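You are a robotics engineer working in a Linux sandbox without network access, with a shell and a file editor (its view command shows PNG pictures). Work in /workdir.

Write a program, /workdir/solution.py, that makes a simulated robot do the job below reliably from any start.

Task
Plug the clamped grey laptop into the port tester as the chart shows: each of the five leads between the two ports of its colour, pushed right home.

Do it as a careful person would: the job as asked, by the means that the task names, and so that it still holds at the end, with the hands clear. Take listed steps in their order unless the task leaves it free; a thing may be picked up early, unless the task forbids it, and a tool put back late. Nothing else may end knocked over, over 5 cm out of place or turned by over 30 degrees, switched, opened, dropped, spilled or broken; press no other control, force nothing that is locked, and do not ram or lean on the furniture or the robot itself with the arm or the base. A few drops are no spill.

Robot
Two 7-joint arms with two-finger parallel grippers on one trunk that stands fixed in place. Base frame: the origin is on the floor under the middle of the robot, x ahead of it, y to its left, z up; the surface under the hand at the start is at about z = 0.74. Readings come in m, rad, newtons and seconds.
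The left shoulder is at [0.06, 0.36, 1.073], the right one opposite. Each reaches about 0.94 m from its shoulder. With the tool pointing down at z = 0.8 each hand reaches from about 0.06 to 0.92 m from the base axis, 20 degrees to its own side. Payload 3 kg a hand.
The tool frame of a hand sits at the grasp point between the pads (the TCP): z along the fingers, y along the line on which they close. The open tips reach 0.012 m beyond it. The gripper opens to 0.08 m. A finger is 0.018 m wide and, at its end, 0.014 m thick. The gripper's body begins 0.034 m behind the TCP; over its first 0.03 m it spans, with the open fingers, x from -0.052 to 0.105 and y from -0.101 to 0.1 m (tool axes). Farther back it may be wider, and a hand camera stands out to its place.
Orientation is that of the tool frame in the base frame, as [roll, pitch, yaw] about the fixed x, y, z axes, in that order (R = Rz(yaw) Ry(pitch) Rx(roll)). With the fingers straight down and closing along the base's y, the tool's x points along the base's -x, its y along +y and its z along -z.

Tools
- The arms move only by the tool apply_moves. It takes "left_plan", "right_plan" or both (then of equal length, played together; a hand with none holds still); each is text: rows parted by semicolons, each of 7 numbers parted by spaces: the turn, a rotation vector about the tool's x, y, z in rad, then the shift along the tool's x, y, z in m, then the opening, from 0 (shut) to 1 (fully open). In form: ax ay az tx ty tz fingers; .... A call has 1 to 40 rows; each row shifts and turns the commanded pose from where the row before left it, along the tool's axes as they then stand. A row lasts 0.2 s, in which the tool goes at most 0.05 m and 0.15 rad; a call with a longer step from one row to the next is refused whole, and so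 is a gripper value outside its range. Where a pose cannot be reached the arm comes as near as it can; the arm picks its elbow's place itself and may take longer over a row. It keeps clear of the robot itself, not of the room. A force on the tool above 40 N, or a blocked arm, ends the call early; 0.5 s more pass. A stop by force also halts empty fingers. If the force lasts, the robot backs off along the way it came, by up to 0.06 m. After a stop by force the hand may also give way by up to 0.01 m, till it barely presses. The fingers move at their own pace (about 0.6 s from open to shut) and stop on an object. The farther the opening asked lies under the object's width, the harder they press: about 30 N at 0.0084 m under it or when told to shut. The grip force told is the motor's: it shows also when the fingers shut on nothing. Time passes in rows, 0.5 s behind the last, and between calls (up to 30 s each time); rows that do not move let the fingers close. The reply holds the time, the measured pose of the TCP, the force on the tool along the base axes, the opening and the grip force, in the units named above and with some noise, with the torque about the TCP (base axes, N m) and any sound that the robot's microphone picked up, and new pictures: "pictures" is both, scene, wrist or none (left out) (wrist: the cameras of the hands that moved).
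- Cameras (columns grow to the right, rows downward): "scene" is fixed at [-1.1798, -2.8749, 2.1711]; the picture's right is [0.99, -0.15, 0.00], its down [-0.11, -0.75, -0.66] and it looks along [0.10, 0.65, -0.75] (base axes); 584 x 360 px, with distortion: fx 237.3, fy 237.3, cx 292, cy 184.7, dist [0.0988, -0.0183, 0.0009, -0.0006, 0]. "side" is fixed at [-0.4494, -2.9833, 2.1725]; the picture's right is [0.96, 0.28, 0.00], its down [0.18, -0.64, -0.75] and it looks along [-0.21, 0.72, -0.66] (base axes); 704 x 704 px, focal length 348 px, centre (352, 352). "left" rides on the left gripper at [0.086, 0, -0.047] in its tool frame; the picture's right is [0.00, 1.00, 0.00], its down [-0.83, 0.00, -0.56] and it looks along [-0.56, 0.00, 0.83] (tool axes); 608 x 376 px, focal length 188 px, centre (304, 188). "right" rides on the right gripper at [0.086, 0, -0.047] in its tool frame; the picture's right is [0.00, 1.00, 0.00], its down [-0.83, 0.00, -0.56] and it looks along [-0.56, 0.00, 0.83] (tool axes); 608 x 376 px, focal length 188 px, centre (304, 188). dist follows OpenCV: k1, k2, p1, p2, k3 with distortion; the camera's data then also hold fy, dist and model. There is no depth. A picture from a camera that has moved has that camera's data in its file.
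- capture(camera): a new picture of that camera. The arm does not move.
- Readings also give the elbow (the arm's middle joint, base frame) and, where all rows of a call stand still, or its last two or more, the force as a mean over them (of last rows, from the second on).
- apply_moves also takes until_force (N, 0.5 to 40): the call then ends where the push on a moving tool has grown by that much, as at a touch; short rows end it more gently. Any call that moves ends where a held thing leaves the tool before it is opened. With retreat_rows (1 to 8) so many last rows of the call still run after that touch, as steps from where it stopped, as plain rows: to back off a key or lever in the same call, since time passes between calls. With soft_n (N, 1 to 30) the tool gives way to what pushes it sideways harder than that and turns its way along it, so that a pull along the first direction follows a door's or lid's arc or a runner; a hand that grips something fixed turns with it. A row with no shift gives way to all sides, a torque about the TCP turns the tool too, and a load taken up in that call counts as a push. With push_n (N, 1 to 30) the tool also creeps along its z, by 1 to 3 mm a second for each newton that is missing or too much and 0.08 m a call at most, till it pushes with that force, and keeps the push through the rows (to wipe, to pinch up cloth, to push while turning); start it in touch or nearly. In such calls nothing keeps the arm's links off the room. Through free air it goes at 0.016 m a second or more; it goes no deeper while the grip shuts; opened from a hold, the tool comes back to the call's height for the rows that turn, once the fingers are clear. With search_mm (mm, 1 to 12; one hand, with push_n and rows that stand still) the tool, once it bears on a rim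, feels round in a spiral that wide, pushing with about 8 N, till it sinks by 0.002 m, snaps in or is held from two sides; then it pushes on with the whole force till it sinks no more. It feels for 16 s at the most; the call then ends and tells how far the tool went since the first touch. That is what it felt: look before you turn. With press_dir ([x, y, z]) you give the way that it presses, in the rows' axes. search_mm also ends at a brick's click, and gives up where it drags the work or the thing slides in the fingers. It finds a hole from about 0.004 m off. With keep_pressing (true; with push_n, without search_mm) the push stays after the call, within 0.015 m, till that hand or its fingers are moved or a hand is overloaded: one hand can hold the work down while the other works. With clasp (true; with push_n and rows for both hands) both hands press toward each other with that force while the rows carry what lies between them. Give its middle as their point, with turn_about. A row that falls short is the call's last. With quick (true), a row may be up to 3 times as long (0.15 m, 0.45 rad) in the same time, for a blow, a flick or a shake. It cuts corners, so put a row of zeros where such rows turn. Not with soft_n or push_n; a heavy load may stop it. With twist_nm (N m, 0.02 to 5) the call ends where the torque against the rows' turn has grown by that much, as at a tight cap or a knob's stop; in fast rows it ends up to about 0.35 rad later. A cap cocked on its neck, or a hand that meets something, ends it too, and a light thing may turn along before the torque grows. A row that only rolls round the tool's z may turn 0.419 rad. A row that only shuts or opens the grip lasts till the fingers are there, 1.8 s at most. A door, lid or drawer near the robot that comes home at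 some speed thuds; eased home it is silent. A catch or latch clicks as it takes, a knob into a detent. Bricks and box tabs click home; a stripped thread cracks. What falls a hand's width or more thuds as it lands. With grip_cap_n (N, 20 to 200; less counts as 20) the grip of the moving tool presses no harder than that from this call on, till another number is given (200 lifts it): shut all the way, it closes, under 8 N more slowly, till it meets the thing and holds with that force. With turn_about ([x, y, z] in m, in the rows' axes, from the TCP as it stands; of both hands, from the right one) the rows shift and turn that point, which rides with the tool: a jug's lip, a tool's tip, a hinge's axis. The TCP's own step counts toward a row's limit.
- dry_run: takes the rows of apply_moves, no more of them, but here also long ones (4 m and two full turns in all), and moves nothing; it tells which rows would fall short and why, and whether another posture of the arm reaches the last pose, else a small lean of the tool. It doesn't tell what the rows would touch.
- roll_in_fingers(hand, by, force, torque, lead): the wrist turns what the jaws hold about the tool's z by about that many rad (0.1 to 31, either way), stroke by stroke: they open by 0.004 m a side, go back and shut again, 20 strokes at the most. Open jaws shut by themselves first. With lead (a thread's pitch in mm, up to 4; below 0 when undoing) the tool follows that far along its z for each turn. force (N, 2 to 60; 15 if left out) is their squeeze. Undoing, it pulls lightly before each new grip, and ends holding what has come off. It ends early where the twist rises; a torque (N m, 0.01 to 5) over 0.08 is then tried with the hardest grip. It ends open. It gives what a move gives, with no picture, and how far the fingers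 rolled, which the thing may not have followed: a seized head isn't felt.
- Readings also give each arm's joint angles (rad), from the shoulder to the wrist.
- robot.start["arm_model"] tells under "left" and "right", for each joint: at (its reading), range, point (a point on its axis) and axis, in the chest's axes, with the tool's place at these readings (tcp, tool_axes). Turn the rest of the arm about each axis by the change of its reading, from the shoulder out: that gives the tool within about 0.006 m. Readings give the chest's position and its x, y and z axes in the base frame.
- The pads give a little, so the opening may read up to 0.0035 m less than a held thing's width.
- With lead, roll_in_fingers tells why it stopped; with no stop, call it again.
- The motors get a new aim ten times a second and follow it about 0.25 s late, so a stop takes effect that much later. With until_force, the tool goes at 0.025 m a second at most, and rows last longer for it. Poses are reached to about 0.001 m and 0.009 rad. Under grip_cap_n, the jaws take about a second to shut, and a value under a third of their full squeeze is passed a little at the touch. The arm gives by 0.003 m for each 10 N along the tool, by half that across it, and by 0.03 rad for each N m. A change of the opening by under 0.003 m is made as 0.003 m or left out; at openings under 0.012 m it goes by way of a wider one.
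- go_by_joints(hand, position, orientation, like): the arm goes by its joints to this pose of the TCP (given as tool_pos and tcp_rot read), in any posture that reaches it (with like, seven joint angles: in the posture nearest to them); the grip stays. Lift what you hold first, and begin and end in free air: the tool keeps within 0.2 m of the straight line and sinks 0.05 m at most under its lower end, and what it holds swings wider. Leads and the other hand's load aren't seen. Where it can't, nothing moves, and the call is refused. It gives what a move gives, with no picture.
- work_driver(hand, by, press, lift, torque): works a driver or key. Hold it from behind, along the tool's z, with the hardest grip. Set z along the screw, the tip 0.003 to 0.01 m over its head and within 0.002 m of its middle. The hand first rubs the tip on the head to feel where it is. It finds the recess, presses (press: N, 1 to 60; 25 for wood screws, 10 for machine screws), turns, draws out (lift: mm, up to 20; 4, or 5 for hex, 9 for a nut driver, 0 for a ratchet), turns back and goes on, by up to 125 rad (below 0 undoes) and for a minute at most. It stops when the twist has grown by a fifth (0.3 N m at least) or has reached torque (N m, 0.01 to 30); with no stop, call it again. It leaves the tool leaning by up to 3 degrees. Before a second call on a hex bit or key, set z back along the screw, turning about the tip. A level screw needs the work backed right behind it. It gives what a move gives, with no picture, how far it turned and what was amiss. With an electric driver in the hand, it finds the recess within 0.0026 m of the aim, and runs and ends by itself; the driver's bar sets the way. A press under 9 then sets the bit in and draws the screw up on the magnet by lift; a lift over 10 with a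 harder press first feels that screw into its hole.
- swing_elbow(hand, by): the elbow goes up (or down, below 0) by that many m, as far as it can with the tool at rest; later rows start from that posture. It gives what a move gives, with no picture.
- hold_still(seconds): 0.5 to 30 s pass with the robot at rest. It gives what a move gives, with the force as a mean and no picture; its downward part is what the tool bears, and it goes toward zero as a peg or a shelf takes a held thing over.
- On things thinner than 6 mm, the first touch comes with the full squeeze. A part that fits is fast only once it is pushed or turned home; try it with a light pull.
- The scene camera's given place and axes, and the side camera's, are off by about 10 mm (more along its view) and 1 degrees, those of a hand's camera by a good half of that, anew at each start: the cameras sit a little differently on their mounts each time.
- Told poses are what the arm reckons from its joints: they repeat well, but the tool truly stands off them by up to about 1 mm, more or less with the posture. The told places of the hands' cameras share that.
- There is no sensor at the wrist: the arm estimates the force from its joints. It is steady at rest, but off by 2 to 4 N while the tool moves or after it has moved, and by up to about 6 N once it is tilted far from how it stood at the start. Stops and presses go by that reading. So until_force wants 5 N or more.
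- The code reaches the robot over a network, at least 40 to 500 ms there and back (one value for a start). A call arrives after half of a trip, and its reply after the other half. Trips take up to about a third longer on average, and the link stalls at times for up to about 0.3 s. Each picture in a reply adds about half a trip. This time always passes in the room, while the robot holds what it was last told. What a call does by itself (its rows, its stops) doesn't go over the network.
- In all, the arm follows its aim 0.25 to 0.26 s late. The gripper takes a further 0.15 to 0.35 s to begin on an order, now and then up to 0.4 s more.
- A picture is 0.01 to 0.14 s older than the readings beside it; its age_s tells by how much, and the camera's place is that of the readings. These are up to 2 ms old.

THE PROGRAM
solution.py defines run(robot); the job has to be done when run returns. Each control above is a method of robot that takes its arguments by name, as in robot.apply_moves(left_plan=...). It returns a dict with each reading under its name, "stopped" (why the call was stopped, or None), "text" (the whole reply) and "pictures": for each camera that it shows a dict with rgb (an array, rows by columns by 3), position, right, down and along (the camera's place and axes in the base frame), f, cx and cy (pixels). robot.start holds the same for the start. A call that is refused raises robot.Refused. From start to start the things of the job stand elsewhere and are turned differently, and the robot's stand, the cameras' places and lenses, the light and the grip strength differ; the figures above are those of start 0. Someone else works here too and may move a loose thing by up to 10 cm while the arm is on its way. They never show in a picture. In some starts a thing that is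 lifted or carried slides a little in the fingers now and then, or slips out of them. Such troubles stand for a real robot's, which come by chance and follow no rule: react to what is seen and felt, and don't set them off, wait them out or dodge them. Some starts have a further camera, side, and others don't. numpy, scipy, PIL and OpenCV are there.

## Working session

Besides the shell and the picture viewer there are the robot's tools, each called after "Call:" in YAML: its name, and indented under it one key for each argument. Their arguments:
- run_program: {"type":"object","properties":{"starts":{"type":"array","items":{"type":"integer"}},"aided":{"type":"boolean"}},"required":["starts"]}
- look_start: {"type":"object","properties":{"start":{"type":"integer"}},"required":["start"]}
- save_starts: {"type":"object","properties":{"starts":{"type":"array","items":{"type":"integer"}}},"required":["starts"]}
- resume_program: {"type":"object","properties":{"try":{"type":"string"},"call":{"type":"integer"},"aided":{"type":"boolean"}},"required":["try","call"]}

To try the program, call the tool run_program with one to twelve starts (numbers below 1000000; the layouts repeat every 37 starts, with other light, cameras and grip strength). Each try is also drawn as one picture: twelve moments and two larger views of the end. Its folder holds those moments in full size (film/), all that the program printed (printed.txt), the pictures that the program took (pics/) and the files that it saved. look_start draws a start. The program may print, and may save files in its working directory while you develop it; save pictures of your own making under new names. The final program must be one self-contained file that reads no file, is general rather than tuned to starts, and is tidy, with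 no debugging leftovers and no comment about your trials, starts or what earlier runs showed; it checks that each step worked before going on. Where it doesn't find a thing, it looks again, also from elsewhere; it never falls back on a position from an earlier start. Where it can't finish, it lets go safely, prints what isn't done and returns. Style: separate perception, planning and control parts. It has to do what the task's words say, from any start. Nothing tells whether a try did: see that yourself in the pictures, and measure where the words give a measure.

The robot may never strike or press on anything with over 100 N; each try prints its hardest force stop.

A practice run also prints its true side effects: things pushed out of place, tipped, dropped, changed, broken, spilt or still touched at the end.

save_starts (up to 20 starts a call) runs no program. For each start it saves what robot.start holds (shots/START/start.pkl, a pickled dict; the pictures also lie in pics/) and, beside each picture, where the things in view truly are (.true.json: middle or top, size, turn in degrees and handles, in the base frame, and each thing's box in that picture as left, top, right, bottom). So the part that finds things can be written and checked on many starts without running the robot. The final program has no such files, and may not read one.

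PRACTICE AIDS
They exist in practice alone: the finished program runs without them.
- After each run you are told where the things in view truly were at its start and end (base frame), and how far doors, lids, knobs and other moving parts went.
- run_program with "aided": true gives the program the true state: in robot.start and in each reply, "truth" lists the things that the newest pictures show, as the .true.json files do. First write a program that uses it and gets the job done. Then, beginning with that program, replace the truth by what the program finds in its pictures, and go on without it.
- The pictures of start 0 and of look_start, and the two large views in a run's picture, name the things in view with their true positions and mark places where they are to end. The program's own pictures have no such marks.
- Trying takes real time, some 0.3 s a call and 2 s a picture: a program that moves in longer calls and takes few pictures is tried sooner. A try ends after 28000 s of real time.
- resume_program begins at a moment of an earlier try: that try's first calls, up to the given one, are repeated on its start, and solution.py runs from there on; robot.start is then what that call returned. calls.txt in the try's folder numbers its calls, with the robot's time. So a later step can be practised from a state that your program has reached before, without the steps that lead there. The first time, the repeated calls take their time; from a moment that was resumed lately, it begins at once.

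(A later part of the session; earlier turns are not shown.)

```bash
cd /workdir; cat dev/src/40_plan.py
```

```text
# ----------------------------------------------------------------------------------------------
# Planning
# ----------------------------------------------------------------------------------------------

SAG = 0.0012
TWIST_RANGES = {'left': (-150, 108), 'right': (-108, 195)}
LOOP_COST = 2.5
HOOK_COST = 2.0
DRAG_COST = 2.0
BURYING_COST = 2.0
LEAVING_COST = 9.0
FAIR_COST = 5.5


def outline(xs, ys, z):
    """Points along the sides of a rectangle in the tool's axes."""
    along_x, along_y = (np.linspace(low, high, int((high - low) / 0.012) + 2) for low, high in (xs, ys))
    return np.array([(x, y, z) for x in along_x for y in ys] + [(x, y, z) for x in xs for y in along_y])


HAND_POINTS = np.concatenate([
    outline((-0.022, 0.022), (-0.103, 0.103), -0.034),
    box_corners((-0.030, -0.103, -0.075), (0.030, 0.103, -0.075))[::2],
    box_corners((-0.052, -0.016, -0.085), (-0.030, 0.016, -0.040)),
    outline((0.060, 0.115), (-0.025, 0.025), -0.043)])


def finger_corners(opening):
    """The corners of the two fingers in the tool's axes."""
    corners = np.array([(side * FINGER_WIDTH / 2, opening / 2 + out, z) for side in (-1, 1) for out, z in
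                        ((0, FINGER_TIP), (FINGER_THICKNESS, FINGER_TIP), (0, -0.034), (0.028, -0.034))])
    return corners, corners * (1, -1, 1)


def hand_points(openings):
    """Points on the outside of the hand, one set for each opening."""
    shut = np.concatenate([HAND_POINTS, *finger_corners(0.0)])
    spread = np.concatenate([HAND_POINTS, *finger_corners(1.0)]) - shut
    return shut + openings[:, None, None] * spread


def clearance(points, devices):
    """For sets of points of a hand that comes down from above, the least room to a fixed thing."""
    room = np.min([points[..., 1] - min(device.centre[1] for device in devices),
                   max(device.centre[1] for device in devices) - points[..., 1]], axis=0) + TABLE_MARGIN
    for device in devices:
        x, y, z = np.moveaxis((points - device.centre) @ device.axes, -1, 0)
        room = np.minimum(room, DEVICE_DEPTH - 0.01 - x)
        for low, high in device.boxes(overhang=0.015):
            room = np.minimum(room, np.max([low[0] - x, low[1] - y, y - high[1], z - high[2]], axis=0))
    return room.min(-1)


def reach_cost(side, positions, yaw, tilt):
    """0 where an arm takes these poses with ease, rising to infinity at the end of its range."""
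    wrist = positions - 0.21 * Pose(np.zeros(3), yaw, tilt).axes[:, 2] - SHOULDERS[side]
    distance = np.hypot(wrist[..., 0], wrist[..., 1])
    stretch = np.hypot(distance - 0.088, wrist[..., 2])
    twist = yaw - np.arctan2(wrist[..., 1], wrist[..., 0])
    least, most = np.radians(TWIST_RANGES[side])
    possible = (stretch < 0.695) & (distance > 0.2) & (least < twist) & (twist < most) & (abs(yaw) < 3.0)
    return np.where(possible, np.maximum(stretch - 0.65, 0) * 20, np.inf)


@dataclass
class Grasp:
    """Where a hand comes down on a plug or its cord, and how far it is open then."""
    side: str
    pose: Pose
    opening: float
    width: float
    to_plug: np.ndarray
    backwards: bool
    cost: float


def holding_pose(grasp, position, yaw):
    """The hand's pose at this yaw that brings what it holds to a place."""
    return Pose(position - frame(yaw) @ grasp.to_plug, yaw, grasp.pose.tilt)


def squared_grasp(grasp, colour):
    """The same hand's hold on a plug that is taken anew in the air, straight and well into the pads."""
    depth = 0.004
    ahead = depth * np.tan(grasp.pose.tilt) - KINDS[colour].grip_place
    return replace(grasp, to_plug=np.array([ahead, 0.0, -depth]), width=KINDS[colour].width)


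def port_pose(grasp, device, colour, gap):
    """The hand's pose with the plug's nose this far before its port."""
    middle = device.port(colour) + device.axes @ (-gap - KINDS[colour].tip, 0.0, SAG)
    return holding_pose(grasp, middle, device.yaw)


def serving_side(device, colour):
    """The arm that is nearer to a port."""
    return min(SIDES, key=lambda side: np.linalg.norm(device.port(colour) - SHOULDERS[side]))


def anchor_of(colour, device):
    """Where the cord leaves a seated plug."""
    return device.port(colour) - device.axes[:, 0] * 0.037


def depth_in_bow(points, colour, devices):
    """How far points lie inside the V that a lead forms once both plugs are seated (below 0 outside)."""
    left, right = (anchor_of(colour, device) for device in devices)
    spread = np.arcsin(min(1.0, np.linalg.norm(left - right) / CORD_LENGTH))
    x, y, _ = np.moveaxis(points - (left + right) / 2, -1, 0)
    x = x + np.cos(spread) * CORD_LENGTH / 2
    return np.minimum(x, x * np.sin(spread) - abs(y) * np.cos(spread))


def destinations(plugs, devices):
    """For each loose plug of one lead, the devices that it may go to, and what each choice costs.

    It is best to pair them so that the lead won't cross itself and its other plug isn't dragged along.
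    """
    colour = plugs[0].colour
    free = [device for device in devices if colour not in device.seated]
    if len(free) == 1:
        return {plug: [(free[0], 0.0)] for plug in plugs}
    if len(plugs) == 1 or plugs[0].hidden:
        return {plug: [(device, abs(device.centre[1] - plug.position[1])) for device in free] for plug in plugs}
    left = np.cross(UP, sum(heading_vector(plug.heading) for plug in plugs) + (0.3, 0, 0))
    plugs = sorted(plugs, key=lambda plug: -plug.position @ left)

    def cost(rank, place):
        distance = np.linalg.norm(plugs[1 - rank].position - anchor_of(colour, free[place]))
        return LOOP_COST * (rank != place) + 6 * max(0.0, distance - 0.3)

    return {plugs[rank]: [(free[place], cost(rank, place)) for place in range(2)] for rank in range(2)}


@dataclass
class Step:
    """Take a plug and 'insert' it, 'park' it elsewhere, or 'drag' it there by its cord."""
    action: str
    plug: Plug
    device: Device
    grasp: Grasp
    parking: Pose
    cost: float


class Handling:
    """The ways to take one plug, and to lay it down where it is easier to take.

    A plug that is carried across a lead which lies on its cord hooks that lead and drags it along.
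    """

    def __init__(self, plug, targets, upper_leads, survey, devices):
        self.plug, self.survey, self.devices = plug, survey, devices
        self.clutter = survey.clutter(plug)
        self.anchors = [anchor_of(plug.colour, device) for device in devices if plug.colour in device.seated]
        self.unfit = 25 * cv2.GaussianBlur(cv2.blur(self.clutter + ~survey.seen, (60, 55)), (0, 0), 5)
        self.unfit += 99.0 * ~self.on_table(survey.grid)
        for colour in set.intersection(*(device.seated for device in devices)):
            self.unfit += ramp(depth_in_bow(survey.grid, colour, devices), -0.04, -0.01)
        spots = survey.grid[::10, ::10].reshape(-1, 3)
        self.spots = spots[self.on_table(spots)]
        uppers = sum((weight * survey.maps[colour] for colour, weight in upper_leads.items()), 0 * self.clutter)
        ports = np.array([anchor_of(plug.colour, device) for device, _ in targets])
        hooks = np.minimum(survey.crossings(uppers, plug.position, ports), 1.0)
        self.targets = [(device, cost + HOOK_COST * hook) for (device, cost), hook in zip(targets, hooks)]
        self.ways = survey.crossings(0.7 * self.clutter + 2 * HOOK_COST * uppers, plug.position, self.spots)

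    def on_table(self, points):
        x, y, _ = np.moveaxis(points - np.mean([device.centre for device in self.devices], axis=0), -1, 0)
        return (0.03 - TABLE_DEPTH < x) & (x < -0.04) & (abs(y) < TABLE_MARGIN + 0.03)

    def overreach(self, positions, pose):
        """How far hands at these positions, turned like the pose, come too near the faces and their plugs."""
        ahead = (HAND_POINTS @ pose.axes.T)[:, 0].max()
        limit = np.full(len(positions), self.survey.face - 0.01)
        for device in self.devices:
            for colour in device.seated:
                limit[abs(positions[:, 1] - device.port(colour)[1]) < 0.125] = self.survey.face - 0.055
        return np.maximum(positions[:, 0] + ahead - limit, 0.0)

    def grasps_at(self, point, heading, width, slips):
        """The best ways, for each hand, direction and tilt, to pinch a thing that lies along heading.

        The fingers may come down askew or off-centre: they turn and centre the thing as they shut,
        unless it is so wide that they catch it by its corners.
        """
        on_cord = width <= 2 * CORD_RADIUS
        most_skew = np.radians(60 if on_cord else np.interp(width, (0.015, 0.021), (45, 22)))
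        slip, aside, play = (values.ravel() for values in
                             np.meshgrid(slips, np.arange(-0.030, 0.031, 0.006), (0.003, 0.0055)))
        patch = level_grid(np.linspace(-0.01, 0.01, 11), np.linspace(-0.058, 0.058, 59), 0.0).reshape(-1, 3)
        best = {}
        for skew, backwards, tilt in itertools.product(np.linspace(-most_skew, most_skew, 11),
                                                       (False, True), (0.0, 0.15, 0.3)):
            yaw = wrap(heading + skew + np.pi * backwards)
            level_axes, axes = frame(yaw), Pose(point, yaw, tilt).axes
            opening = FINGER_WIDTH * np.tan(abs(skew)) + width / np.cos(skew) + 2 * (abs(aside) + play)
            rise = self.survey.level + FINGER_TIP * np.cos(tilt) + FINGER_WIDTH / 2 * np.sin(tilt) - point[2]
            middles = point + np.outer(slip, heading_vector(heading)) + np.outer(aside, level_axes[:, 1])
            positions = middles + level_axes @ (-rise * np.tan(tilt), 0, rise)
            room = clearance(positions[:, None] + hand_points(opening) @ axes.T, self.devices)
            swept = abs(patch[:, 1]) < opening[:, None] / 2 + FINGER_THICKNESS + 0.002
            litter = (self.clutter[self.survey.cells(middles[:, None] + patch @ level_axes.T)] * swept).sum(1) / 8
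            cost = (litter * (1 + on_cord) + (skew / 0.75) ** 2 + abs(aside) * 20 + abs(slip - slips[0]) * 150
                    + tilt + np.maximum(0.012 - room, 0) * 70 + (play.max() - play) * 100)
            cost[(room < 0.003) | (opening > FULL_OPENING)] = np.inf
            for side in SIDES:
                total = cost + reach_cost(side, positions, yaw, tilt)
                i, key = total.argmin(), (side, backwards, tilt)
                if total[i] < (best[key].cost if key in best else np.inf):
                    to_plug = np.array([rise * np.tan(tilt) + (slip[i] if backwards else -slip[i]), 0, -rise])
                    best[key] = Grasp(side, Pose(positions[i], yaw, tilt), opening[i], width, to_plug,
                                      backwards, float(total[i]))
        return list(best.values())

    def parking_pose(self, device, grasp, lag):
        """Where to lay the plug down, held lag behind its middle, and what that costs.

        A cord that is pushed, or turned far, arches up and stands its plug on end.
        """
        plug, cells, held = self.plug, self.survey.cells, self.spots
        way = held - grasp.pose.position
        base = 5 * np.linalg.norm(way, axis=1) + 0.5 * abs(held[:, 1] - device.centre[1]) + self.ways
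        base += self.unfit[cells(held)] / 2 if lag else 6 * np.maximum(-way @ heading_vector(plug.heading), 0)
        for anchor in self.anchors:
            base[np.linalg.norm(held - anchor, axis=1) > CORD_LENGTH - lag - 0.06] = np.inf
        trail = np.arctan2(*(plug.position - held).T[1::-1])
        best = None, np.inf
        for turn in np.radians(np.arange(-200, 201, 20)):
            pose = holding_pose(grasp, np.zeros(3), grasp.pose.yaw + turn)
            heading = wrap(pose.yaw + np.pi * grasp.backwards)
            spots = held + heading_vector(heading) * lag
            cost = (base + self.unfit[cells(spots)] * (0.5 if lag else 1.0) + abs(turn) + 0.4 * heading ** 2
                    + 15 * lag * abs(wrap(heading - trail)) + 100 * self.overreach(spots, Pose(None, heading))
                    + reach_cost(grasp.side, held + pose.position, pose.yaw, pose.tilt)
                    + 2 * reach_cost(serving_side(device, plug.colour), spots, heading, 0.0))
            cost[self.overreach(held + pose.position, pose) > 0] = np.inf
            cost[np.linalg.norm(spots - plug.position, axis=1) + 0.03 * abs(turn) < 0.04] = np.inf
            if cost.min() < best[1]:
                best = pose.shifted(held[cost.argmin()]).at_height(grasp.pose.position[2]), float(cost.min())
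        return best

    def steps_by_body(self):
        """The steps that begin with a grasp on the plug itself."""
        plug = self.plug
        slips = plug.shape.grip_place + np.array([0.0, -0.003, 0.002])
        for grasp in self.grasps_at(plug.position, plug.heading, plug.shape.width, slips):
            for device, choice in self.targets:
                parking, cost = self.parking_pose(device, grasp, 0.0)
                yield Step('park', plug, device, grasp, parking, choice + grasp.cost + 1.2 + 0.3 * cost)
                if not grasp.backwards:
                    pose = port_pose(grasp, device, plug.colour, -0.015)
                    cost = float(reach_cost(grasp.side, pose.position, pose.yaw, pose.tilt))
                    yield Step('insert', plug, device, grasp, parking, choice + grasp.cost + cost)

    def steps_by_cord(self, index):
        """The steps that begin with a grasp on one point of the plug's cord."""
        plug = self.plug
        device, choice = min(self.targets, key=lambda target: target[1])
        lag = SLEEVE_LENGTH - plug.shape.rear + index * CORD_STEP
        run = plug.cord[index - 2] - plug.cord[index + 2]
        point = np.r_[plug.cord[index, :2], self.survey.level + CORD_RADIUS]
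        hanging = sum(max(0.0, 0.14 - np.linalg.norm(point - anchor)) for anchor in self.anchors)
        for grasp in self.grasps_at(point, np.arctan2(run[1], run[0]), 2 * CORD_RADIUS, (0.0,)):
            parking, cost = self.parking_pose(device, grasp, lag)
            yield Step('drag', plug, device, grasp, parking,
                       choice + grasp.cost + DRAG_COST + 8 * lag + 40 * hanging + 0.3 * cost)


class Planner:
    """Chooses the next step, so that the leads are seated in an order that spoils the fewest others."""

    def __init__(self, survey, leads, unseen, devices, history):
        self.survey, self.leads, self.unseen, self.devices, self.history = survey, leads, unseen, devices, history
        self.uppers = {lower: {upper: 1.0 if upper in leads else 0.3 for upper in COLOURS
                               if upper != lower and survey.lies_across(upper, lower)} for lower in leads}

    def doubt(self, step):
        """What speaks against a step because its plug is hard to make out or its like has been tried before."""
        cost = max(0.0, 0.9 - step.plug.quality) * 3
        for earlier, failed in self.history:
            if (earlier.plug.colour, earlier.action) == (step.plug.colour, step.action):
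                cost += 0.25
                if np.linalg.norm(earlier.grasp.pose.position - step.grasp.pose.position) < 0.025:
                    alike = abs(wrap(earlier.grasp.pose.yaw - step.grasp.pose.yaw)) < 0.3
                    cost += (1.0 if failed else 0.5) * (1 + alike)
        return cost

    def best_step(self, plugs):
        """The cheapest step with one of these plugs of a lead, in a list that is empty if there is none."""
        def cheapest(steps):
            steps = [replace(step, cost=step.cost + self.doubt(step)) for step in steps if np.isfinite(step.cost)]
            return sorted(best + steps, key=lambda step: step.cost)[:1]

        best = []
        if not plugs:
            return best
        options = [Handling(plug, targets, self.uppers[plug.colour], self.survey, self.devices)
                   for plug, targets in destinations(plugs, self.devices).items()]
        for handling in options:
            if not handling.plug.hidden:
                best = cheapest(handling.steps_by_body())
        for index, handling in itertools.product(range(3, 40, 3), options):
            floor = DRAG_COST + 8 * index * CORD_STEP + 0.8
            if index < len(handling.plug.cord) - 3 and not (best and best[0].cost < floor):
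                best = cheapest(handling.steps_by_cord(index))
        return best

    def harm(self, first, later):
        """What it costs to seat one lead before another: it comes to lie on its plugs, or pulls at it."""
        buried = 1.5 * self.unseen[later]
        for plug in self.leads[later]:
            depth = depth_in_bow(plug.position, first, self.devices)
            buried += (np.interp(depth, (-0.045, -0.015, 0.015, 0.045), (0, 1, 1, 0.7))
                       * np.interp(self.survey.face - plug.position[0], (0.01, 0.05, 0.15), (4.0, 2.2, 1.0)))
        return BURYING_COST * buried + HOOK_COST * (later in self.uppers[first])

    def regrets(self):
        """For each lead, how much more harm is done in all if it is next. One that is begun comes first."""
        harms = {pair: self.harm(*pair) for pair in itertools.permutations(self.leads, 2)}
        totals = {order: sum(harms[pair] for pair in itertools.combinations(order, 2))
                  for order in itertools.permutations(self.leads)}
        regrets = {colour: min(total for order, total in totals.items() if order[0] == colour) - min(totals.values())
                   for colour in self.leads}
        begun = [colour for colour in self.leads if any(colour in device.seated for device in self.devices)]
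        return {colour: 0.0 if colour in begun else regret + LEAVING_COST * bool(begun)
                for colour, regret in regrets.items()}

    def choose(self, guessing):
        """The next step, or None. With guessing, cords are also taken whose plugs can't be seen."""
        steps = []
        for colour, regret in sorted(self.regrets().items(), key=lambda item: item[1]):
            if any(step.cost < regret for step in steps):
                break
            own = self.best_step(self.leads[colour])
            if guessing and not (own and own[0].cost < FAIR_COST):
                own += self.best_step(self.survey.find_hidden_plugs(colour))
            steps += [replace(step, cost=step.cost + regret) for step in own]
        return min(steps, key=lambda step: step.cost, default=None)
```

```bash
cd /workdir; cat dev/src/60_arm.py dev/src/65_port.py
```

```text
# ----------------------------------------------------------------------------------------------
# Control
# ----------------------------------------------------------------------------------------------


class Arms:
    """Both arms: turns poses into rows, and keeps the newest readings and the sounds heard."""

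    MAX_ROWS = 40
    SNAG_FORCE = 11

    def __init__(self, robot):
        self.robot = robot
        self.reading = robot.start
        self.cameras = {side: Camera() for side in SIDES}
        self.opening = {side: self.width(side) for side in SIDES}
        self.sounds = Counter()
        self.snags = 0

    def position(self, side):
        return np.array(self.reading[f'{side}_tool_pos'])

    def axes(self, side):
        return Rotation.from_euler('xyz', self.reading[f'{side}_tcp_rot']).as_matrix()

    def pose(self, side):
        return Pose.from_axes(self.position(side), self.axes(side))

    def width(self, side):
        return self.reading[f'{side}_grip_width']

    def is_at(self, side, pose):
        return (np.linalg.norm(self.position(side) - pose.position) < 0.005
                and Rotation.from_matrix(self.axes(side).T @ pose.axes).magnitude() < 0.06)

    def listen(self, reply):
        for sound in ('snap', 'pop'):
            self.sounds[sound] += str(reply.get('heard')).count(sound)
        return reply

    def heard(self, sound):
        """How often a sound has come since this was last asked."""
        return self.sounds.pop(sound, 0)

    def look(self, side):
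        fingers = [self.position(side) + corners @ self.axes(side).T
                   for corners in finger_corners(self.width(side))]
        return View(self.listen(self.robot.capture(camera=side))['pictures'][side], self.cameras[side], fingers)

    def rows_through(self, side, goals, step=0.045, turn=0.13):
        """Rows that lead from the present pose through the goals."""
        rows = []
        start, position, axes = self.pose(side), self.position(side), self.axes(side)
        for goal in goals:
            shift, swing = goal.position - start.position, goal.angles - start.angles
            count = int(max(np.linalg.norm(shift) / step, np.linalg.norm(swing) / turn)) + 1
            for share in np.arange(1, count + 1) / count:
                pose = Pose(start.position + share * shift, *start.angles + share * swing)
                spin = Rotation.from_matrix(axes.T @ pose.axes).as_rotvec()
                spin *= min(1.0, 0.149 / (np.linalg.norm(spin) + 1e-9))
                rows.append([*spin, *axes.T @ (pose.position - position), self.opening[side]])
                position, axes = pose.position, axes @ Rotation.from_rotvec(spin).as_matrix()
            start = goal
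        return rows

    def rest_rows(self, side, count):
        return [[0.0] * 6 + [self.opening[side]]] * count

    def play(self, plans, **options):
        """Play rows for one or both hands. Returns whether they ran to their end."""
        length = max(map(len, plans.values()))
        plans = {side: rows + self.rest_rows(side, length - len(rows)) for side, rows in plans.items()}
        for first in range(0, length, self.MAX_ROWS):
            texts = {f'{side}_plan': '; '.join(
                ' '.join(f'{value:.6f}' for value in (*row[:6], min(1.0, row[6] / FULL_OPENING)))
                for row in rows[first:first + self.MAX_ROWS]) for side, rows in plans.items()}
            self.reading = self.listen(self.robot.apply_moves(**texts, **options))
            if self.reading['stopped']:
                return False
        return True

    def move(self, side, *goals, step=0.045, **options):
        return self.play({side: self.rows_through(side, goals, step)}, **options)

    def move_both(self, goals):
        return self.play({side: self.rows_through(side, goals[side]) + self.rest_rows(side, 1) for side in goals})

    def carry(self, side, *goals):
        """Move what is held, but stop if its cord snags. Each snag lets the next pull be a little harder."""
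        if self.move(side, *goals, step=0.01, until_force=min(self.SNAG_FORCE + 3 * self.snags, 30)):
            return True
        note('SNAG', self.reading['stopped'], np.array(self.reading[f'{side}_ft_force']), self.width(side))
        self.snags += self.width(side) > 0.001
        return False

    def shift(self, side, offset, **options):
        return self.move(side, self.pose(side).shifted(offset), **options)

    def screw(self, side, angle=0.0, advance=0.0):
        """Turn about the fingers' direction and go along it."""
        count = int(max(abs(angle) / 0.25, abs(advance) / 0.01)) + 1
        return self.play({side: [[0.0, 0.0, angle / count, 0.0, 0.0, advance / count, self.opening[side]]] * count})

    def press(self, side, direction, force, goals=(), **options):
        """Keep pushing along a direction, at rest or on the way through some goals."""
        rows = self.rows_through(side, goals, 0.001) or self.rest_rows(side, 3)
        return self.play({side: rows}, push_n=force, press_dir=(self.axes(side).T @ direction).tolist(), **options)

    def route(self, side, goal, height):
        """Poses that lead to a goal by way of at least this height."""
        here = self.pose(side)
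        ends = [pose.at_height(height) for pose in (here, goal) if pose.position[2] < height - 0.005]
        return [*ends, goal]

    def restore_posture(self, side, goal):
        """Go to a goal by the joints, if the arm fell short of it or its elbow or wrist has wandered."""
        joints = self.reading[f'{side}_joint angles']
        if self.is_at(side, goal) and abs(joints[0] - joints[2]) < 0.5 and abs(joints[4]) < 0.6:
            return
        try:
            self.reading = self.listen(self.robot.go_by_joints(
                hand=side, position=goal.position.tolist(), like=list(self.robot.start[f'{side}_joint angles']),
                orientation=Rotation.from_matrix(goal.axes).as_euler('xyz').tolist()))
            note('restored', side, np.array(self.reading[f'{side}_joint angles']), self.is_at(side, goal), self.reading['stopped'])
        except self.robot.Refused as refusal:
            print(f'The {side} arm keeps its posture:', refusal)

    def set_opening(self, side, opening):
        self.opening[side] = opening
        return self.play({side: self.rest_rows(side, 2)})


class PortWork:
    """What one hand does with a plug at its port."""

    SEARCH_FORCE = 26
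    FIRM_FORCE = 32
    SLEEVE_GAP = 0.008

    def __init__(self, arms, grasp, device, colour):
        self.arms, self.grasp, self.device, self.colour = arms, grasp, device, colour
        self.side, self.kind = grasp.side, KINDS[colour]
        self.ahead = device.axes[:, 0]
        arms.heard('snap')

    def pose(self, gap):
        return port_pose(self.grasp, self.device, self.colour, gap)

    @property
    def home_gap(self):
        return self.kind.front - self.kind.tip

    def snapped(self, stage):
        note(stage, (self.arms.position(self.side) - self.pose(self.home_gap).position) @ self.device.axes * 1000, self)
        return self.arms.heard('snap') > 0

    def feel_in(self):
        """Feel for the port with the plug's nose, and push on."""
        self.arms.move(self.side, self.pose(0.012), step=0.01)
        self.arms.move(self.side, self.pose(0.005), step=0.004)
        self.arms.press(self.side, self.ahead, self.SEARCH_FORCE, search_mm=5)
        return self.snapped('search')

    def nose_is_in(self):
        return (self.arms.position(self.side) - self.pose(0.0).position) @ self.ahead > 0.0035

    def regrip(self):
        """Take the plug anew where it rests in the port. Returns whether it is there."""
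        arms, side = self.arms, self.side
        self.grasp = squared_grasp(self.grasp, self.colour)
        arms.set_opening(side, self.kind.width + 0.007)
        arms.move(side, self.pose(self.home_gap + 0.004).shifted(-UP * SAG), step=0.006)
        arms.set_opening(side, 0.0)
        return arms.width(side) > 0.7 * self.kind.height

    def push_firmly(self):
        self.arms.shift(self.side, self.ahead * 0.018, step=0.002, until_force=self.FIRM_FORCE)
        return self.snapped('firm')

    def push_from_behind(self):
        """Push on the plug's shoulders with the fingers astride its sleeve, and rock it up and down."""
        arms, side, kind = self.arms, self.side, self.kind
        arms.set_opening(side, kind.width + 0.007)
        behind = self.pose(kind.grip_place - kind.rear + FINGER_WIDTH / 2).shifted(-UP * SAG)
        arms.move(side, behind, step=0.008)
        arms.set_opening(side, self.SLEEVE_GAP)
        arms.shift(side, self.ahead * 0.026, step=0.002, until_force=self.FIRM_FORCE)
        if self.snapped('behind'):
            return True
        for rise in (0.002, -0.004, 0.006, -0.008):
            arms.press(side, self.ahead, 30, [arms.pose(side).shifted(UP * rise)])
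            if self.snapped('rock'):
                return True
        return False

    def withdraw(self):
        self.arms.move(self.side, self.pose(0.03), step=0.005)
        self.arms.heard('pop')

    def push_home(self):
        """Returns whether the plug has snapped in. If not, it is drawn back from the port."""
        if self.feel_in():
            return True
        if self.nose_is_in() and self.regrip():
            if self.snapped('regrip') or self.push_firmly() or self.push_from_behind():
                return True
            self.regrip()
        self.withdraw()
        return False


class NoseTurn:
    """The free hand takes a held plug by its nose and turns it until it sits flat and straight.

    The left hand stays nearly upright, which keeps its elbow off the wall.
    """

    OPENING = 0.032

    def __init__(self, arms, grasp, colour, spot):
        self.arms, self.grasp, self.colour, self.spot = arms, grasp, colour, spot
        self.side, self.helper, self.kind = grasp.side, OTHER[grasp.side], KINDS[colour]
        self.yaw, self.lean = (-np.pi / 2, 0.2) if self.side == 'left' else (np.pi / 2, 1.25)
        self.axis = frame(self.yaw, self.lean)[:, 0]
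        self.quarter = np.pi / 2 if self.helper == 'right' else -np.pi / 2

    def holder_pose(self):
        return Pose(self.spot - frame(self.yaw, self.lean) @ self.grasp.to_plug, self.yaw,
                    self.lean + self.grasp.pose.tilt)

    def helper_pose(self, gap):
        """With its tips this far before the plug's body."""
        return Pose(self.spot + self.axis * (self.kind.front + gap + FINGER_TIP), -self.yaw, np.pi / 2 - self.lean)

    def take_nose(self):
        """Shut the helper on the nose, close to the body. The spot follows the plug."""
        arms, helper = self.arms, self.helper
        for _ in range(5):
            arms.move(helper, self.helper_pose(0.0), step=0.006, until_force=10)
            arms.set_opening(helper, 0.0)
            note('nose', arms.width(helper), arms.width(self.side), self)
            if arms.width(helper) < 0.0015:
                break
            if arms.width(helper) < arms.width(self.side) - 0.0025:
                return True
            arms.set_opening(helper, self.OPENING)
            self.spot = self.spot + self.axis * 0.0025
        return False

    def turn_once(self):
        """Returns whether the plug is now held across its width."""
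        arms, side, helper = self.arms, self.side, self.helper
        by_edges = arms.width(side) > self.kind.width + 0.0005
        arms.set_opening(side, self.OPENING)
        turned = arms.screw(helper, angle=self.quarter / (1 + by_edges))
        was_on_side = arms.width(helper) < np.mean(self.kind.hole) - 0.0016
        self.grasp = squared_grasp(self.grasp, self.colour)
        arms.move(side, self.holder_pose().shifted(self.axis * -0.001), step=0.005)
        arms.set_opening(side, 0.0)
        note('turned', arms.width(helper), arms.width(side), self)
        arms.set_opening(helper, self.OPENING)
        arms.screw(helper, advance=-0.03)
        rolled = Rotation.from_matrix(arms.axes(helper).T @ self.helper_pose(0.0).axes).as_rotvec()
        arms.screw(helper, angle=rolled[2])
        return turned and (was_on_side and not by_edges or self.kind.round_nose)

    def holding(self):
        return self.arms.width(self.side) > 0.7 * self.kind.height

    def run(self, helper_rest):
        """Returns whether it worked. The hands swing round while upright, so that no wrist flips over."""
        arms, side, helper = self.arms, self.side, self.helper
        upright = Pose(self.spot - UP * 0.03, self.yaw)
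        waiting = Pose(self.spot + heading_vector(self.yaw) * 0.2 + UP * 0.08, -self.yaw)
        if not arms.carry(side, *arms.route(side, upright, upright.position[2])):
            return False
        arms.move(side, self.holder_pose(), step=0.025)
        done = False
        if self.holding() and arms.is_at(side, self.holder_pose()):
            way = [waiting, self.helper_pose(0.12)] if helper == 'right' else [self.helper_pose(0.12)]
            arms.opening[helper] = self.OPENING
            arms.move(helper, *way, self.helper_pose(0.025))
            for _ in range(4):
                if done or not self.holding() or not self.take_nose():
                    break
                done = self.turn_once()
            arms.set_opening(helper, self.OPENING)
            arms.move(helper, *way[::-1], helper_rest)
        arms.move(side, upright, step=0.025)
        return done and self.holding()
```

```bash
cd /workdir; cat dev/src/70_job.py; cat dev/debug.py; cat dev/base.py; cat dev/t_hull.py; cat dev/build.sh
```

```text
def note(*words):
    pass


class Job:
    """The whole job, step by step."""

    MAX_STEPS = 60
    CARRY_HEIGHT = 0.09
    TRAVEL_HEIGHT = 0.115
    SURVEY_POSES = (Pose(np.array([-0.13, 0.16, 0.16]), 0.0, -0.3), Pose(np.array([-0.17, 0.125, 0.115]), 0.0, 0.1),
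                    Pose(np.array([-0.04, 0.125, 0.16]), 0.0, -0.3), Pose(np.array([-0.15, 0.28, 0.16]), 0.0, -0.3))
    RESTING_POSES = {'left': Pose(np.array([0.6, 0.27, 1.25])), 'right': Pose(np.array([0.6, -0.33, 1.25]))}

    def __init__(self, robot):
        self.arms = Arms(robot)
        self.devices = []
        self.history = []
        self.phantoms = []

    @property
    def middle(self):
        """The point on the table halfway between the two rows of ports."""
        return np.mean([device.centre for device in self.devices], axis=0) - UP * PORT_HEIGHT

    def missing(self):
        return [(colour, device) for colour in COLOURS for device in self.devices if colour not in device.seated]

    def travel(self, goals):
        """Take the hands to their goals, high above everything."""
        height = self.middle[2] + self.TRAVEL_HEIGHT
        return self.arms.move_both({side: self.arms.route(side, goal, height) for side, goal in goals.items()})

    def hover(self, side, pose, opening):
        """Bring one empty hand to a pose and the other out of its way."""
        self.arms.opening[side] = opening
        self.travel({side: pose, OTHER[side]: self.RESTING_POSES[OTHER[side]]})
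        return self.arms.is_at(side, pose)

    def let_go(self, side):
        """Open, as wide as there is room so that no cord stays caught, and rise."""
        arms, here = self.arms, self.arms.pose(side)
        openings = arms.width(side) + np.array([0.008, 0.018, 0.034])
        room = clearance(here.position + hand_points(openings) @ here.axes.T, self.devices)
        arms.set_opening(side, min(FULL_OPENING, max([openings[0], *openings[room > 0.006]])))
        arms.move(side, here.at_height(max(here.position[2], self.middle[2] + self.TRAVEL_HEIGHT)), step=0.02)

    def find_devices(self):
        arms = self.arms
        for x, y, z in ((0.42, 0.19, 0.98), (0.50, 0.19, 0.95), (0.46, 0.13, 1.0), (0.54, 0.24, 0.98)):
            arms.move_both({'left': [Pose(np.array([x, y, z]), 0.0, 0.25)],
                            'right': [Pose(np.array([x, y - 0.35, z]), 0.0, 0.25)]})
            found = []
            for side in SIDES:
                view = arms.look(side)
                arms.cameras[side].table_rgb = measure_table_colour(view)
                found.append(find_port_rows(view))
            if all(len(rows) == 2 for rows in found):
                self.devices = [found[0][0], found[1][1]]
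                if self.calibrate_cameras():
                    return True
        return False

    def calibrate_cameras(self):
        arms, views, agreeing = self.arms, {side: [] for side in SIDES}, {}
        poses = [Pose(np.array([-0.09, 0.0, 0.10]), 0.0, 0.25), Pose(np.array([-0.06, -0.04, 0.07]), 0.5, 0.25),
                 Pose(np.array([-0.06, 0.0, 0.06]), 0.0, -0.05), Pose(np.array([-0.06, 0.04, 0.07]), -0.5, 0.2),
                 Pose(np.array([-0.05, 0.0, 0.05]), 0.0, 0.35)]
        for pose in poses:
            arms.move_both({side: [pose.shifted(device.centre + (0, outward, 0))]
                            for side, device, outward in zip(SIDES, self.devices, (0.015, -0.015))})
            for side, device in zip(SIDES, self.devices):
                views[side].append(arms.look(side))
                if pose is poses[0]:
                    device.centre = find_depth(views[side][0], device).centre
                    if calibrate(arms.cameras[side], device, views[side], (0.03, 0.004)) < 2:
                        return False
        for side, device in zip(SIDES, self.devices):
            agreeing[side] = calibrate(arms.cameras[side], device, views[side], (0.015, 0.004, 0.002))
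            note('calibrated', side, agreeing[side], device.centre, device.yaw, arms.cameras[side].mount)
        return min(agreeing.values()) >= 10

    def look_over_table(self, pose):
        """A view with the left hand at this pose from the middle, and one from its mirror image."""
        self.arms.opening = dict.fromkeys(SIDES, 0.03)
        goals = {side: replace(pose, position=self.middle + pose.position * (1, mirror, 1))
                 for side, mirror in zip(SIDES, (1, -1))}
        self.travel(goals)
        if pose is self.SURVEY_POSES[0]:
            for side in SIDES:
                self.arms.restore_posture(side, goals[side])
        return [self.arms.look(side) for side in SIDES]

    def next_step(self):
        """Look at the table, from more places if need be, and decide what to do."""
        wanted, views, step = Counter(colour for colour, _ in self.missing()), [], None
        for pose in self.SURVEY_POSES:
            views += self.look_over_table(pose)
            survey = Survey(views, self.devices)
            leads = {colour: survey.find_plugs(colour, count, self.phantoms) for colour, count in wanted.items()}
            unseen = wanted - Counter(plug.colour for plugs in leads.values() for plug in plugs)
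            last = pose is self.SURVEY_POSES[-1]
            if last or not unseen:
                step = Planner(survey, leads, unseen, self.devices, self.history).choose(guessing=last)
            note('step', survey, list(leads.values()), step)
            if step and step.cost < FAIR_COST:
                break
        return step

    def aim(self, step):
        """Look at the plug from close by. Returns the grasp's final pose, or None if the plug isn't there."""
        plug = step.plug
        seen = Survey([self.arms.look(step.grasp.side)], self.devices).fit_plug(plug, (-15, 0, 15), 0.012)
        if seen.quality < PLUG_QUALITY:
            note('close up', seen.quality)
            self.phantoms += [plug] * (seen.quality < PHANTOM_QUALITY)
            return None
        position, disagreement = triangulate(plug, seen)
        note('close up', seen.quality, (position - plug.position) * 1000, disagreement * 1000, wrap(seen.heading - plug.heading))
        return step.grasp.pose.shifted(position - plug.position) if disagreement < 0.006 else None

    def come_down(self, side, pose):
        """Lower the open fingers until they are at the table. Returns whether they got there."""
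        arms = self.arms
        if not arms.move(side, pose.shifted(UP * 0.02), step=0.005, until_force=9):
            note('early stop', (arms.position(side) - pose.position) * 1000, arms.reading[f'{side}_ft_force'][2])
            if arms.position(side)[2] - pose.position[2] > 0.028:
                return False
        for aside in (0.0, 0.002, -0.002):
            goal = pose.shifted(pose.axes[:, 1] * aside + UP * 0.0012)
            if aside:
                arms.move(side, arms.pose(side).shifted(UP * 0.004), goal.shifted(UP * 0.018), step=0.01)
            arms.move(side, goal, step=0.003, until_force=7)
            note('down', (arms.position(side) - pose.position) * 1000, arms.reading['stopped'], arms.reading[f'{side}_ft_force'][2])
            if arms.position(side)[2] - pose.position[2] < 0.0058:
                return arms.reading[f'{side}_ft_force'][2] < 8 or arms.shift(side, UP * 0.001)
        return False

    def pick(self, step):
        """Take hold of the plug or its cord. Returns whether the hand holds that and nothing else."""
        arms, grasp, kind = self.arms, step.grasp, KINDS[step.plug.colour]
        side = grasp.side
        if not self.hover(side, grasp.pose.shifted(UP * 0.06), grasp.opening):
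            note('hover not reached', arms.reading['stopped'])
            return False
        pose = grasp.pose if step.action == 'drag' else self.aim(step)
        if pose is None or not self.come_down(side, pose):
            return False
        arms.set_opening(side, 0.0)
        note('grip', arms.width(side), (arms.position(side) - pose.position) * 1000, step)
        if step.action == 'drag':
            return 0.001 < arms.width(side) < 0.0065
        grasp.width = arms.width(side) + GRIP_GIVE
        upright = kind.height if grasp.width > (kind.width + kind.height) / 2 else kind.width
        raised = pose.position[2] - grasp.pose.position[2]
        grasp.to_plug[2] = self.middle[2] + raised + upright / 2 - arms.position(side)[2]
        return kind.height - 0.0012 < grasp.width < max(kind.width + 0.0023, np.hypot(kind.width, kind.height) - 0.001)

    def lift_path(self, step, here, height):
        """Poses that raise what is held, after drawing the plug out from under a device's edge."""
        plug = step.plug
        if step.action == 'drag':
            back = here.position[0] - (self.middle[0] - 0.115)
        else:
            back = 0.004 - clearance(plug.position + heading_vector(plug.heading)[None] * plug.shape.tip, self.devices)
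        low = here.shifted(UP * (height if step.action == 'drag' else 0.012))
        away = low.shifted((-max(back, 0.0), 0, 0))
        return [low, away, away.at_height(here.position[2] + height)]

    def lay_down(self, step, height):
        """Take what is held to its parking place, or else back, and lower it. Returns whether it got there."""
        arms, side = self.arms, step.grasp.side
        parked = step.parking is not None and arms.carry(side, step.parking.shifted(UP * height))
        if not parked and arms.width(side) > 0.001:
            arms.carry(side, self.lift_path(step, step.grasp.pose, height)[-1])
        low = arms.pose(side).at_height(step.grasp.pose.position[2] + 0.0015)
        if arms.move(side, low.shifted(UP * 0.016), step=0.005, until_force=8):
            arms.move(side, low, step=0.002, until_force=6)
        note('laid', arms.width(side), arms.reading['stopped'])
        return parked

    def park(self, step):
        side, height = step.grasp.side, 0.022 if step.action == 'drag' else 0.04
        lifted = self.arms.carry(side, *self.lift_path(step, self.arms.pose(side), height))
        return self.lay_down(step if lifted else replace(step, parking=None), height)

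    def square_up(self, grasp, colour):
        """Have the other hand set the plug right. Returns the new grasp, or None."""
        turn = NoseTurn(self.arms, grasp, colour, self.middle + (-0.19, 0.0, 0.17))
        return turn.grasp if turn.run(self.RESTING_POSES[turn.helper]) else None

    def insert(self, step):
        """Carry the held plug to its port and seat it, or else lay it down again."""
        arms, grasp, device, colour = self.arms, step.grasp, step.device, step.plug.colour
        side, kind = grasp.side, KINDS[colour]
        height = self.middle[2] + self.CARRY_HEIGHT

        def holding():
            return arms.width(side) > 0.7 * kind.height

        free = arms.carry(side, *self.lift_path(step, arms.pose(side), height - arms.position(side)[2]))
        for attempt in range(3):
            if free and (attempt or not kind.lies_flat(grasp.width)):
                grasp = self.square_up(grasp, colour)
            if grasp is None or not free or not holding():
                break
            work = PortWork(arms, grasp, device, colour)
            free = arms.carry(side, *arms.route(side, work.pose(0.03), height))
            note('carried', arms.width(side), arms.reading['stopped'], work)
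            if not (free and holding() and arms.is_at(side, work.pose(0.03))):
                break
            if work.push_home():
                device.seated.add(colour)
                return True
            grasp = work.grasp
        if holding():
            arms.carry(side, arms.pose(side).at_height(max(height, arms.position(side)[2])))
            self.lay_down(step, self.CARRY_HEIGHT)
        return False

    def check_ports(self):
        """Look at the ports from above, and feel where they aren't as thought. Returns how many lost a plug."""
        self.arms.opening = dict.fromkeys(SIDES, FULL_OPENING)
        self.travel({side: Pose(device.centre + (-0.02, 0.0, 0.10)) for side, device in zip(SIDES, self.devices)})
        views, before = [self.arms.look(side) for side in SIDES], self.missing()
        for (view, device), colour in itertools.product(zip(views, self.devices), COLOURS):
            if shows_plug_in(view, device, colour) != (colour in device.seated):
                self.try_seat(device, colour)
        return max(0, len(self.missing()) - len(before))

    def try_seat(self, device, colour):
        """Push on a plug that should be seated. Returns whether it snapped, or None if it is gone."""
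        side = serving_side(device, colour)
        grasp = squared_grasp(Grasp(side, Pose(np.zeros(3)), 0.0, 0.0, np.zeros(3), False, 0.0), colour)
        work = PortWork(self.arms, grasp, device, colour)
        above = work.pose(work.home_gap + 0.004)
        self.hover(side, above.shifted(UP * 0.03), KINDS[colour].width + 0.008)
        self.arms.move(side, above, step=0.004, until_force=10)
        snapped = work.push_firmly() if work.regrip() else None
        device.seated = device.seated - {colour} if snapped is None else device.seated | {colour}
        self.let_go(side)
        return snapped

    def mend(self, pulled, last_colour):
        """Find out which plugs have been pulled, and push home those that still hang in their ports."""
        pulled -= self.check_ports()
        seated = [(colour, device) for device in self.devices for colour in sorted(device.seated)]
        for colour, device in sorted(seated, key=lambda pair: pair[0] != last_colour):
            if pulled <= 0:
                break
            pulled -= self.try_seat(device, colour) is not False

    def work(self):
        for _ in range(self.MAX_STEPS):
            if not self.missing() and not self.check_ports():
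                return
            step = self.next_step()
            if step is None:
                return
            done = self.pick(step) and (self.insert(step) if step.action == 'insert' else self.park(step))
            self.let_go(step.grasp.side)
            note('done', done, dict(+self.arms.sounds))
            if not (done and step.action == 'insert'):
                self.history.append((step, not done))
            if pulled := self.arms.heard('pop'):
                self.mend(pulled, step.plug.colour)

    def stand_clear(self):
        for side in SIDES:
            self.let_go(side)
        self.travel(self.RESTING_POSES)


def run(robot):
    job = Job(robot)
    if not job.find_devices():
        print('Not done: the ports were not found, so nothing was plugged in.')
        return
    try:
        job.work()
    except robot.Refused as refusal:
        print('A move was refused:', refusal)
    job.stand_clear()
    for colour, device in job.missing():
        print(f"Not done: the {colour} lead is not in the {'laptop' if device is job.devices[0] else 'tester'}.")


import pickle, time, traceback
_LOG = open('log.txt', 'w'); _TXT = open('texts.txt', 'w'); _REC = []; _STATE = {}
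_BGR = {'yellow': (0, 220, 255), 'blue': (255, 90, 30), 'red': (30, 30, 255), 'white': (255, 255, 255), 'green': (40, 220, 40)}
def _fmt(w):
    if isinstance(w, np.ndarray): return '[' + ' '.join('%.4g' % round(float(v), 4 if _STATE.get('fine') else 1) for v in w.ravel()) + ']'
    if isinstance(w, float): return '%.4g' % w
    return str(w)[:70].replace('stopped in row','stop').replace(' hand): the force on the tool','')
def _draw(sv, leads, step):
    im = np.zeros(sv.seen.shape + (3,), np.float32) + 40 * sv.seen[..., None]
    for c in COLOURS: im = np.maximum(im, sv.maps[c][..., None] * np.float32(_BGR[c]) * 0.85)
    im = np.ascontiguousarray(im.astype(np.uint8))
    px = lambda p: tuple(int(v) for v in sv.cells(np.asarray(p))[::-1])
    for p in sum(leads, []):
        cv2.arrowedLine(im, px(p.position), px(p.position + 0.035 * heading_vector(p.heading)), (255, 0, 255), 1)
    if step:
        g = step.grasp
        for pose, col in ((g.pose, (255, 255, 0)), (step.parking, (0, 140, 255))):
            if pose is None: continue
            for f in finger_corners(g.opening):
                pts = pose.position + f[f[:, 2] > 0] @ pose.axes.T
                cv2.polylines(im, [cv2.convexHull(np.int32([px(q) for q in pts]))], True, col, 1)
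            pts = pose.position + box_corners((-.022, -.103, -.034), (.022, .103, -.034)) @ pose.axes.T
            cv2.polylines(im, [cv2.convexHull(np.int32([px(q) for q in pts]))], True, col, 1)
    return im[::-1, ::-1].copy()
def _true(side, colour, ref):
    job = _STATE['job']; arms = job.arms
    if not arms.robot.start.get('truth'): return ''
    arms.look(side); tr = _REC[-1]['truth']; th = tr['things'] if isinstance(tr, dict) else tr
    th = [t for t in th if t['name'].endswith('plug') and t['name'].startswith(colour)]
    if not th: return '{unseen}'
    t = min(th, key=lambda t: np.linalg.norm(np.array(t['centre']) - arms.position(side))); c = np.array(t['centre'])
    off = (c - arms.position(side)) @ frame(arms.pose(side).yaw) * 1000
    out = '{v%d hand %.0f %.0f p%d' % (len(_REC) - 1, off[0], off[2], t['tilt'] - 90)
    if ref is not None:
        out += ' port %.1f %.1f %.1f' % tuple((c - ref) * 1000)
    return out + ' ext%.0f}' % ((np.ptp(t['foot_top_z']) - KINDS[colour].height) * 1000)
def note(*words):
    job = _STATE['job']; t = job.arms.reading['t']
    last = words[-1]
    if isinstance(last, PortWork):
        text = job.arms.reading['text']; extra = []
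        if words[0] == 'search':
            _TXT.write(text + '\n\n'); _TXT.flush()
        if job.arms.sounds['snap']: extra = ['SNAP']
        words = [*words[:-1], *extra, _true(last.side, last.colour, last.device.port(last.colour) - last.ahead * last.kind.front)]
    elif isinstance(last, NoseTurn): words = [*words[:-1], _true(last.side, last.colour, None), 'j7', job.arms.reading[last.helper + '_joint angles'][6]]
    elif words[0] == 'inspect':
        a = job.arms; _REC[-1]['holder'] = dict(pos=a.position(last.side), axes=a.axes(last.side), width=a.width(last.side), colour=words[-2], to_plug=last.to_plug.copy(), tilt=last.pose.tilt)
        words = [*words[:-2], 'v%d' % (len(_REC) - 1), _true(last.side, words[-2], None)]
    elif words[0] == 'grip': words = [*words[:-1], _true(last.grasp.side, last.plug.colour, None)]
    if words[0] == 'done':
        words = [*words, 'elbow', _STATE.pop('elbow', 0)]
    _STATE['fine'] = words[0] in ('step', 'calibrated')
    if words[0] == 'step':
        _, sv, leads, step = words; n = _STATE['n'] = _STATE.get('n', 0) + 1
        im = _draw(sv, leads, step)
        words = ['STEP', n, 'pic', len(_REC), ' '.join('%s%.2f' % (p.colour[0] if p.shape == KINDS[p.colour] else p.colour[0].upper(), p.quality) for p in sum(leads, []))]
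        if step:
            g = step.grasp; p = step.plug
            words += ['\n    ', step.action, p.colour, 'LT'[step.device is job.devices[1]], g.side, 'at', (p.position - job.middle)[:2].round(3), 'head', round(np.degrees(p.heading)),
                      'yaw', round(np.degrees(g.pose.yaw)), 'tilt', g.pose.tilt, 'open', round(g.opening, 3), 'cost', round(g.cost, 2), round(step.cost, 2)]
            cv2.putText(im, '%d %s %s %s' % (n, step.action, p.colour, g.side), (5, 20), 0, 0.7, (255, 255, 255), 2)
        cv2.imwrite('map%02d.png' % n, im)
    print('%6.1f' % t, *map(_fmt, words), file=_LOG, flush=True)
_look = Arms.look
def _look2(self, side):
    real = self.robot
    class Spy:
        def capture(_, **k):
            r = real.capture(**k); _STATE['last'] = r; return r
    self.robot = Spy()
    try: v = _look(self, side)
    finally: self.robot = real
    r = _STATE['last']; job = _STATE['job']
    pic = dict(r['pictures'][side]); name = 'v%03d.png' % len(_REC)
    cv2.imwrite(name, np.asarray(pic.pop('rgb'))[..., ::-1])
    _REC.append(dict(side=side, pic=pic, file=name, truth=r.get('truth'), pos=self.position(side), axes=self.axes(side), width=self.width(side),
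                     caller=traceback.extract_stack()[-2].name, t=self.reading['t'], step=_STATE.get('n', 0), seated=[set(d.seated) for d in job.devices]))
    return v
Arms.look = _look2
_play = Arms.play
def _play2(self, plans, **options):
    ok = _play(self, plans, **options); r = self.reading
    if r['left_elbow'][1] > max(0.425, _STATE.get('elbow', 0)): print('%6.1f' % r['t'], 'ELB', round(r['left_elbow'][1], 3), traceback.extract_stack()[-3].name, np.round(r['left_tool_pos'], 2), round(self.pose('left').yaw, 1), file=_LOG, flush=True)
    _STATE['elbow'] = max(_STATE.get('elbow', 0), r['left_elbow'][1])
    if r['stopped'] and not ('until_force' in options and 'changed by as much' in r['stopped']) and 'search_mm' not in options:
        print('%6.1f' % r['t'], 'STOP', traceback.extract_stack()[-3].name, str(r['stopped'])[:160], file=_LOG, flush=True)
    if r.get('heard') and 'snap' not in str(r['heard']): print('%6.1f' % r['t'], 'HEARD', r['heard'], file=_LOG, flush=True)
    return ok
Arms.play = _play2
_init = Job.__init__
def _init2(self, robot):
    _init(self, robot); _STATE['job'] = self
Job.__init__ = _init2
_run = run
def run(robot):
    try: _run(robot)
    except Exception:
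        traceback.print_exc(file=_LOG); print(traceback.format_exc()[-600:])
    finally:
        job = _STATE['job']; _LOG.flush()
        pickle.dump(dict(views=_REC, devices=[(d.centre, d.yaw, d.colours) for d in job.devices],
                         cameras={s: (c.mount, c.table_rgb) for s, c in job.arms.cameras.items()}), open('rec.pkl', 'wb'))
exec(open('/workdir/dev/lib.py').read())
import re,os
def load(d):
    r=pickle.load(open(d+'/rec.pkl','rb')); cams={}
    for s,(m,t) in r['cameras'].items(): c=Camera(); c.mount=m; c.table_rgb=t; cams[s]=c
    def view(i):
        v=r['views'][i]; pic=dict(v['pic']); pic['rgb']=cv2.imread(d+'/'+v['file'])[...,::-1]
        return View(pic,cams[v['side']],[v['pos']+c@v['axes'].T for c in finger_corners(v['width'])])
    def devs(i): return [Device(c,y,k,set(s)) for (c,y,k),s in zip(r['devices'],r['views'][i]['seated'])]
    return r,view,devs
def samples(pattern, stages=('grip','carried')):
    out=[]
    for d in sorted(glob.glob(pattern)):
        if not os.path.exists(d+'/rec.pkl'): continue
        colour=None; act=None
        for line in open(d+'/log.txt'):
            m=re.match(r'\s+(insert|park|drag) (\w+) ',line)
            if m: act,colour=m.groups()
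            m=re.match(r'\s*[\d.]+ (\w+) .*\{v(\d+) hand (\S+) (\S+) p(\S+)',line)
            if m and m[1] in stages and act!='drag' and abs(float(m[3]))<20:
                out.append((d,int(m[2]),colour,m[1],float(m[3]),float(m[4]),float(m[5])))
    return out
exec(open('/workdir/dev/base.py').read())
def hull(sv, step=0.002):
    xs=np.arange(sv.corner[0], sv.grid[-1,-1,0], step); ys=np.arange(sv.corner[1], sv.grid[-1,-1,1], step)
    heights=np.arange(0.0025,0.086,0.003)
    imgs=[]
    for view,clear in zip(sv.views,sv.clear):
        cov=np.stack([cv2.dilate(view.cover(c),np.ones((2,2))) if 0 else view.cover(c) for c in COLOURS],-1)
        imgs.append((cov,clear))
    best=np.zeros((len(xs),len(ys),5),np.float32); H=np.zeros_like(best)
    for h in heights:
        g=level_grid(xs,ys,sv.level+h); num=0; den=0; cnt=0
        for view,(cov,clear) in zip(sv.views,imgs):
            px=np.clip(view.project(g),-9,9999).astype(np.float32)
            rm=lambda im: cv2.remap(im,px[...,0],px[...,1],cv2.INTER_LINEAR)
            c=np.stack([rm(np.ascontiguousarray(cov[...,k])) for k in range(5)],-1); ok=rm(clear)>0.9
            other=np.clip(c.sum(-1,keepdims=True)-c,0,1)
            w=(ok*(0.001/view.pixel_size(g))**2)[...,None].astype(np.float32)
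            num=num+w*(1-0.8*other)/(np.maximum(c,0.15*other)+0.05); den=den+w*(1-0.8*other); cnt=cnt+ok
        S=(den/(num+1e-9)-0.05)*((cnt>=3)|(h<0.004))[...,None]*(1-2*h)
        H=np.where(S>best,h,H); best=np.maximum(best,S)
    return best,H
if __name__=='__main__':
    out=[]
    for a in sys.argv[1:]:
        d,idx=a.split(':'); idx=[int(i) for i in idx.split(',')]
        r,view,devs=load('runs/'+d); sv=Survey([view(j) for i in idx for j in (i,i+1)],devs(idx[0]))
        t=time.time(); B,H=hull(sv); print(time.time()-t)
        im=np.zeros(B.shape[:2]+(3,),np.float32)+30
        for k,c in enumerate(COLOURS): im=np.maximum(im,np.clip(B[...,k:k+1]*1.3,0,1)*np.float32(BGR[c]))
        top=np.take_along_axis(H,B.argmax(-1)[...,None],-1)[...,0]
        hm=cv2.applyColorMap(np.uint8(np.clip(top/0.06,0,1)*255),cv2.COLORMAP_JET)*(B.max(-1)>0.25)[...,None]
        f=lambda x: cv2.resize(np.uint8(x)[::-1,::-1],(600,246),interpolation=cv2.INTER_LINEAR)
        out.append(np.hstack([f(draw_survey(sv,[])[::-1,::-1]),f(im),f(hm)]))
    cv2.imwrite('view/a.png',np.vstack(out))
#!/bin/bash
# usage: build.sh [extra files...]
cd /workdir; cat dev/src/*.py "$@" > solution.py; python3 -c "import ast;ast.parse(open('solution.py').read())"
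```

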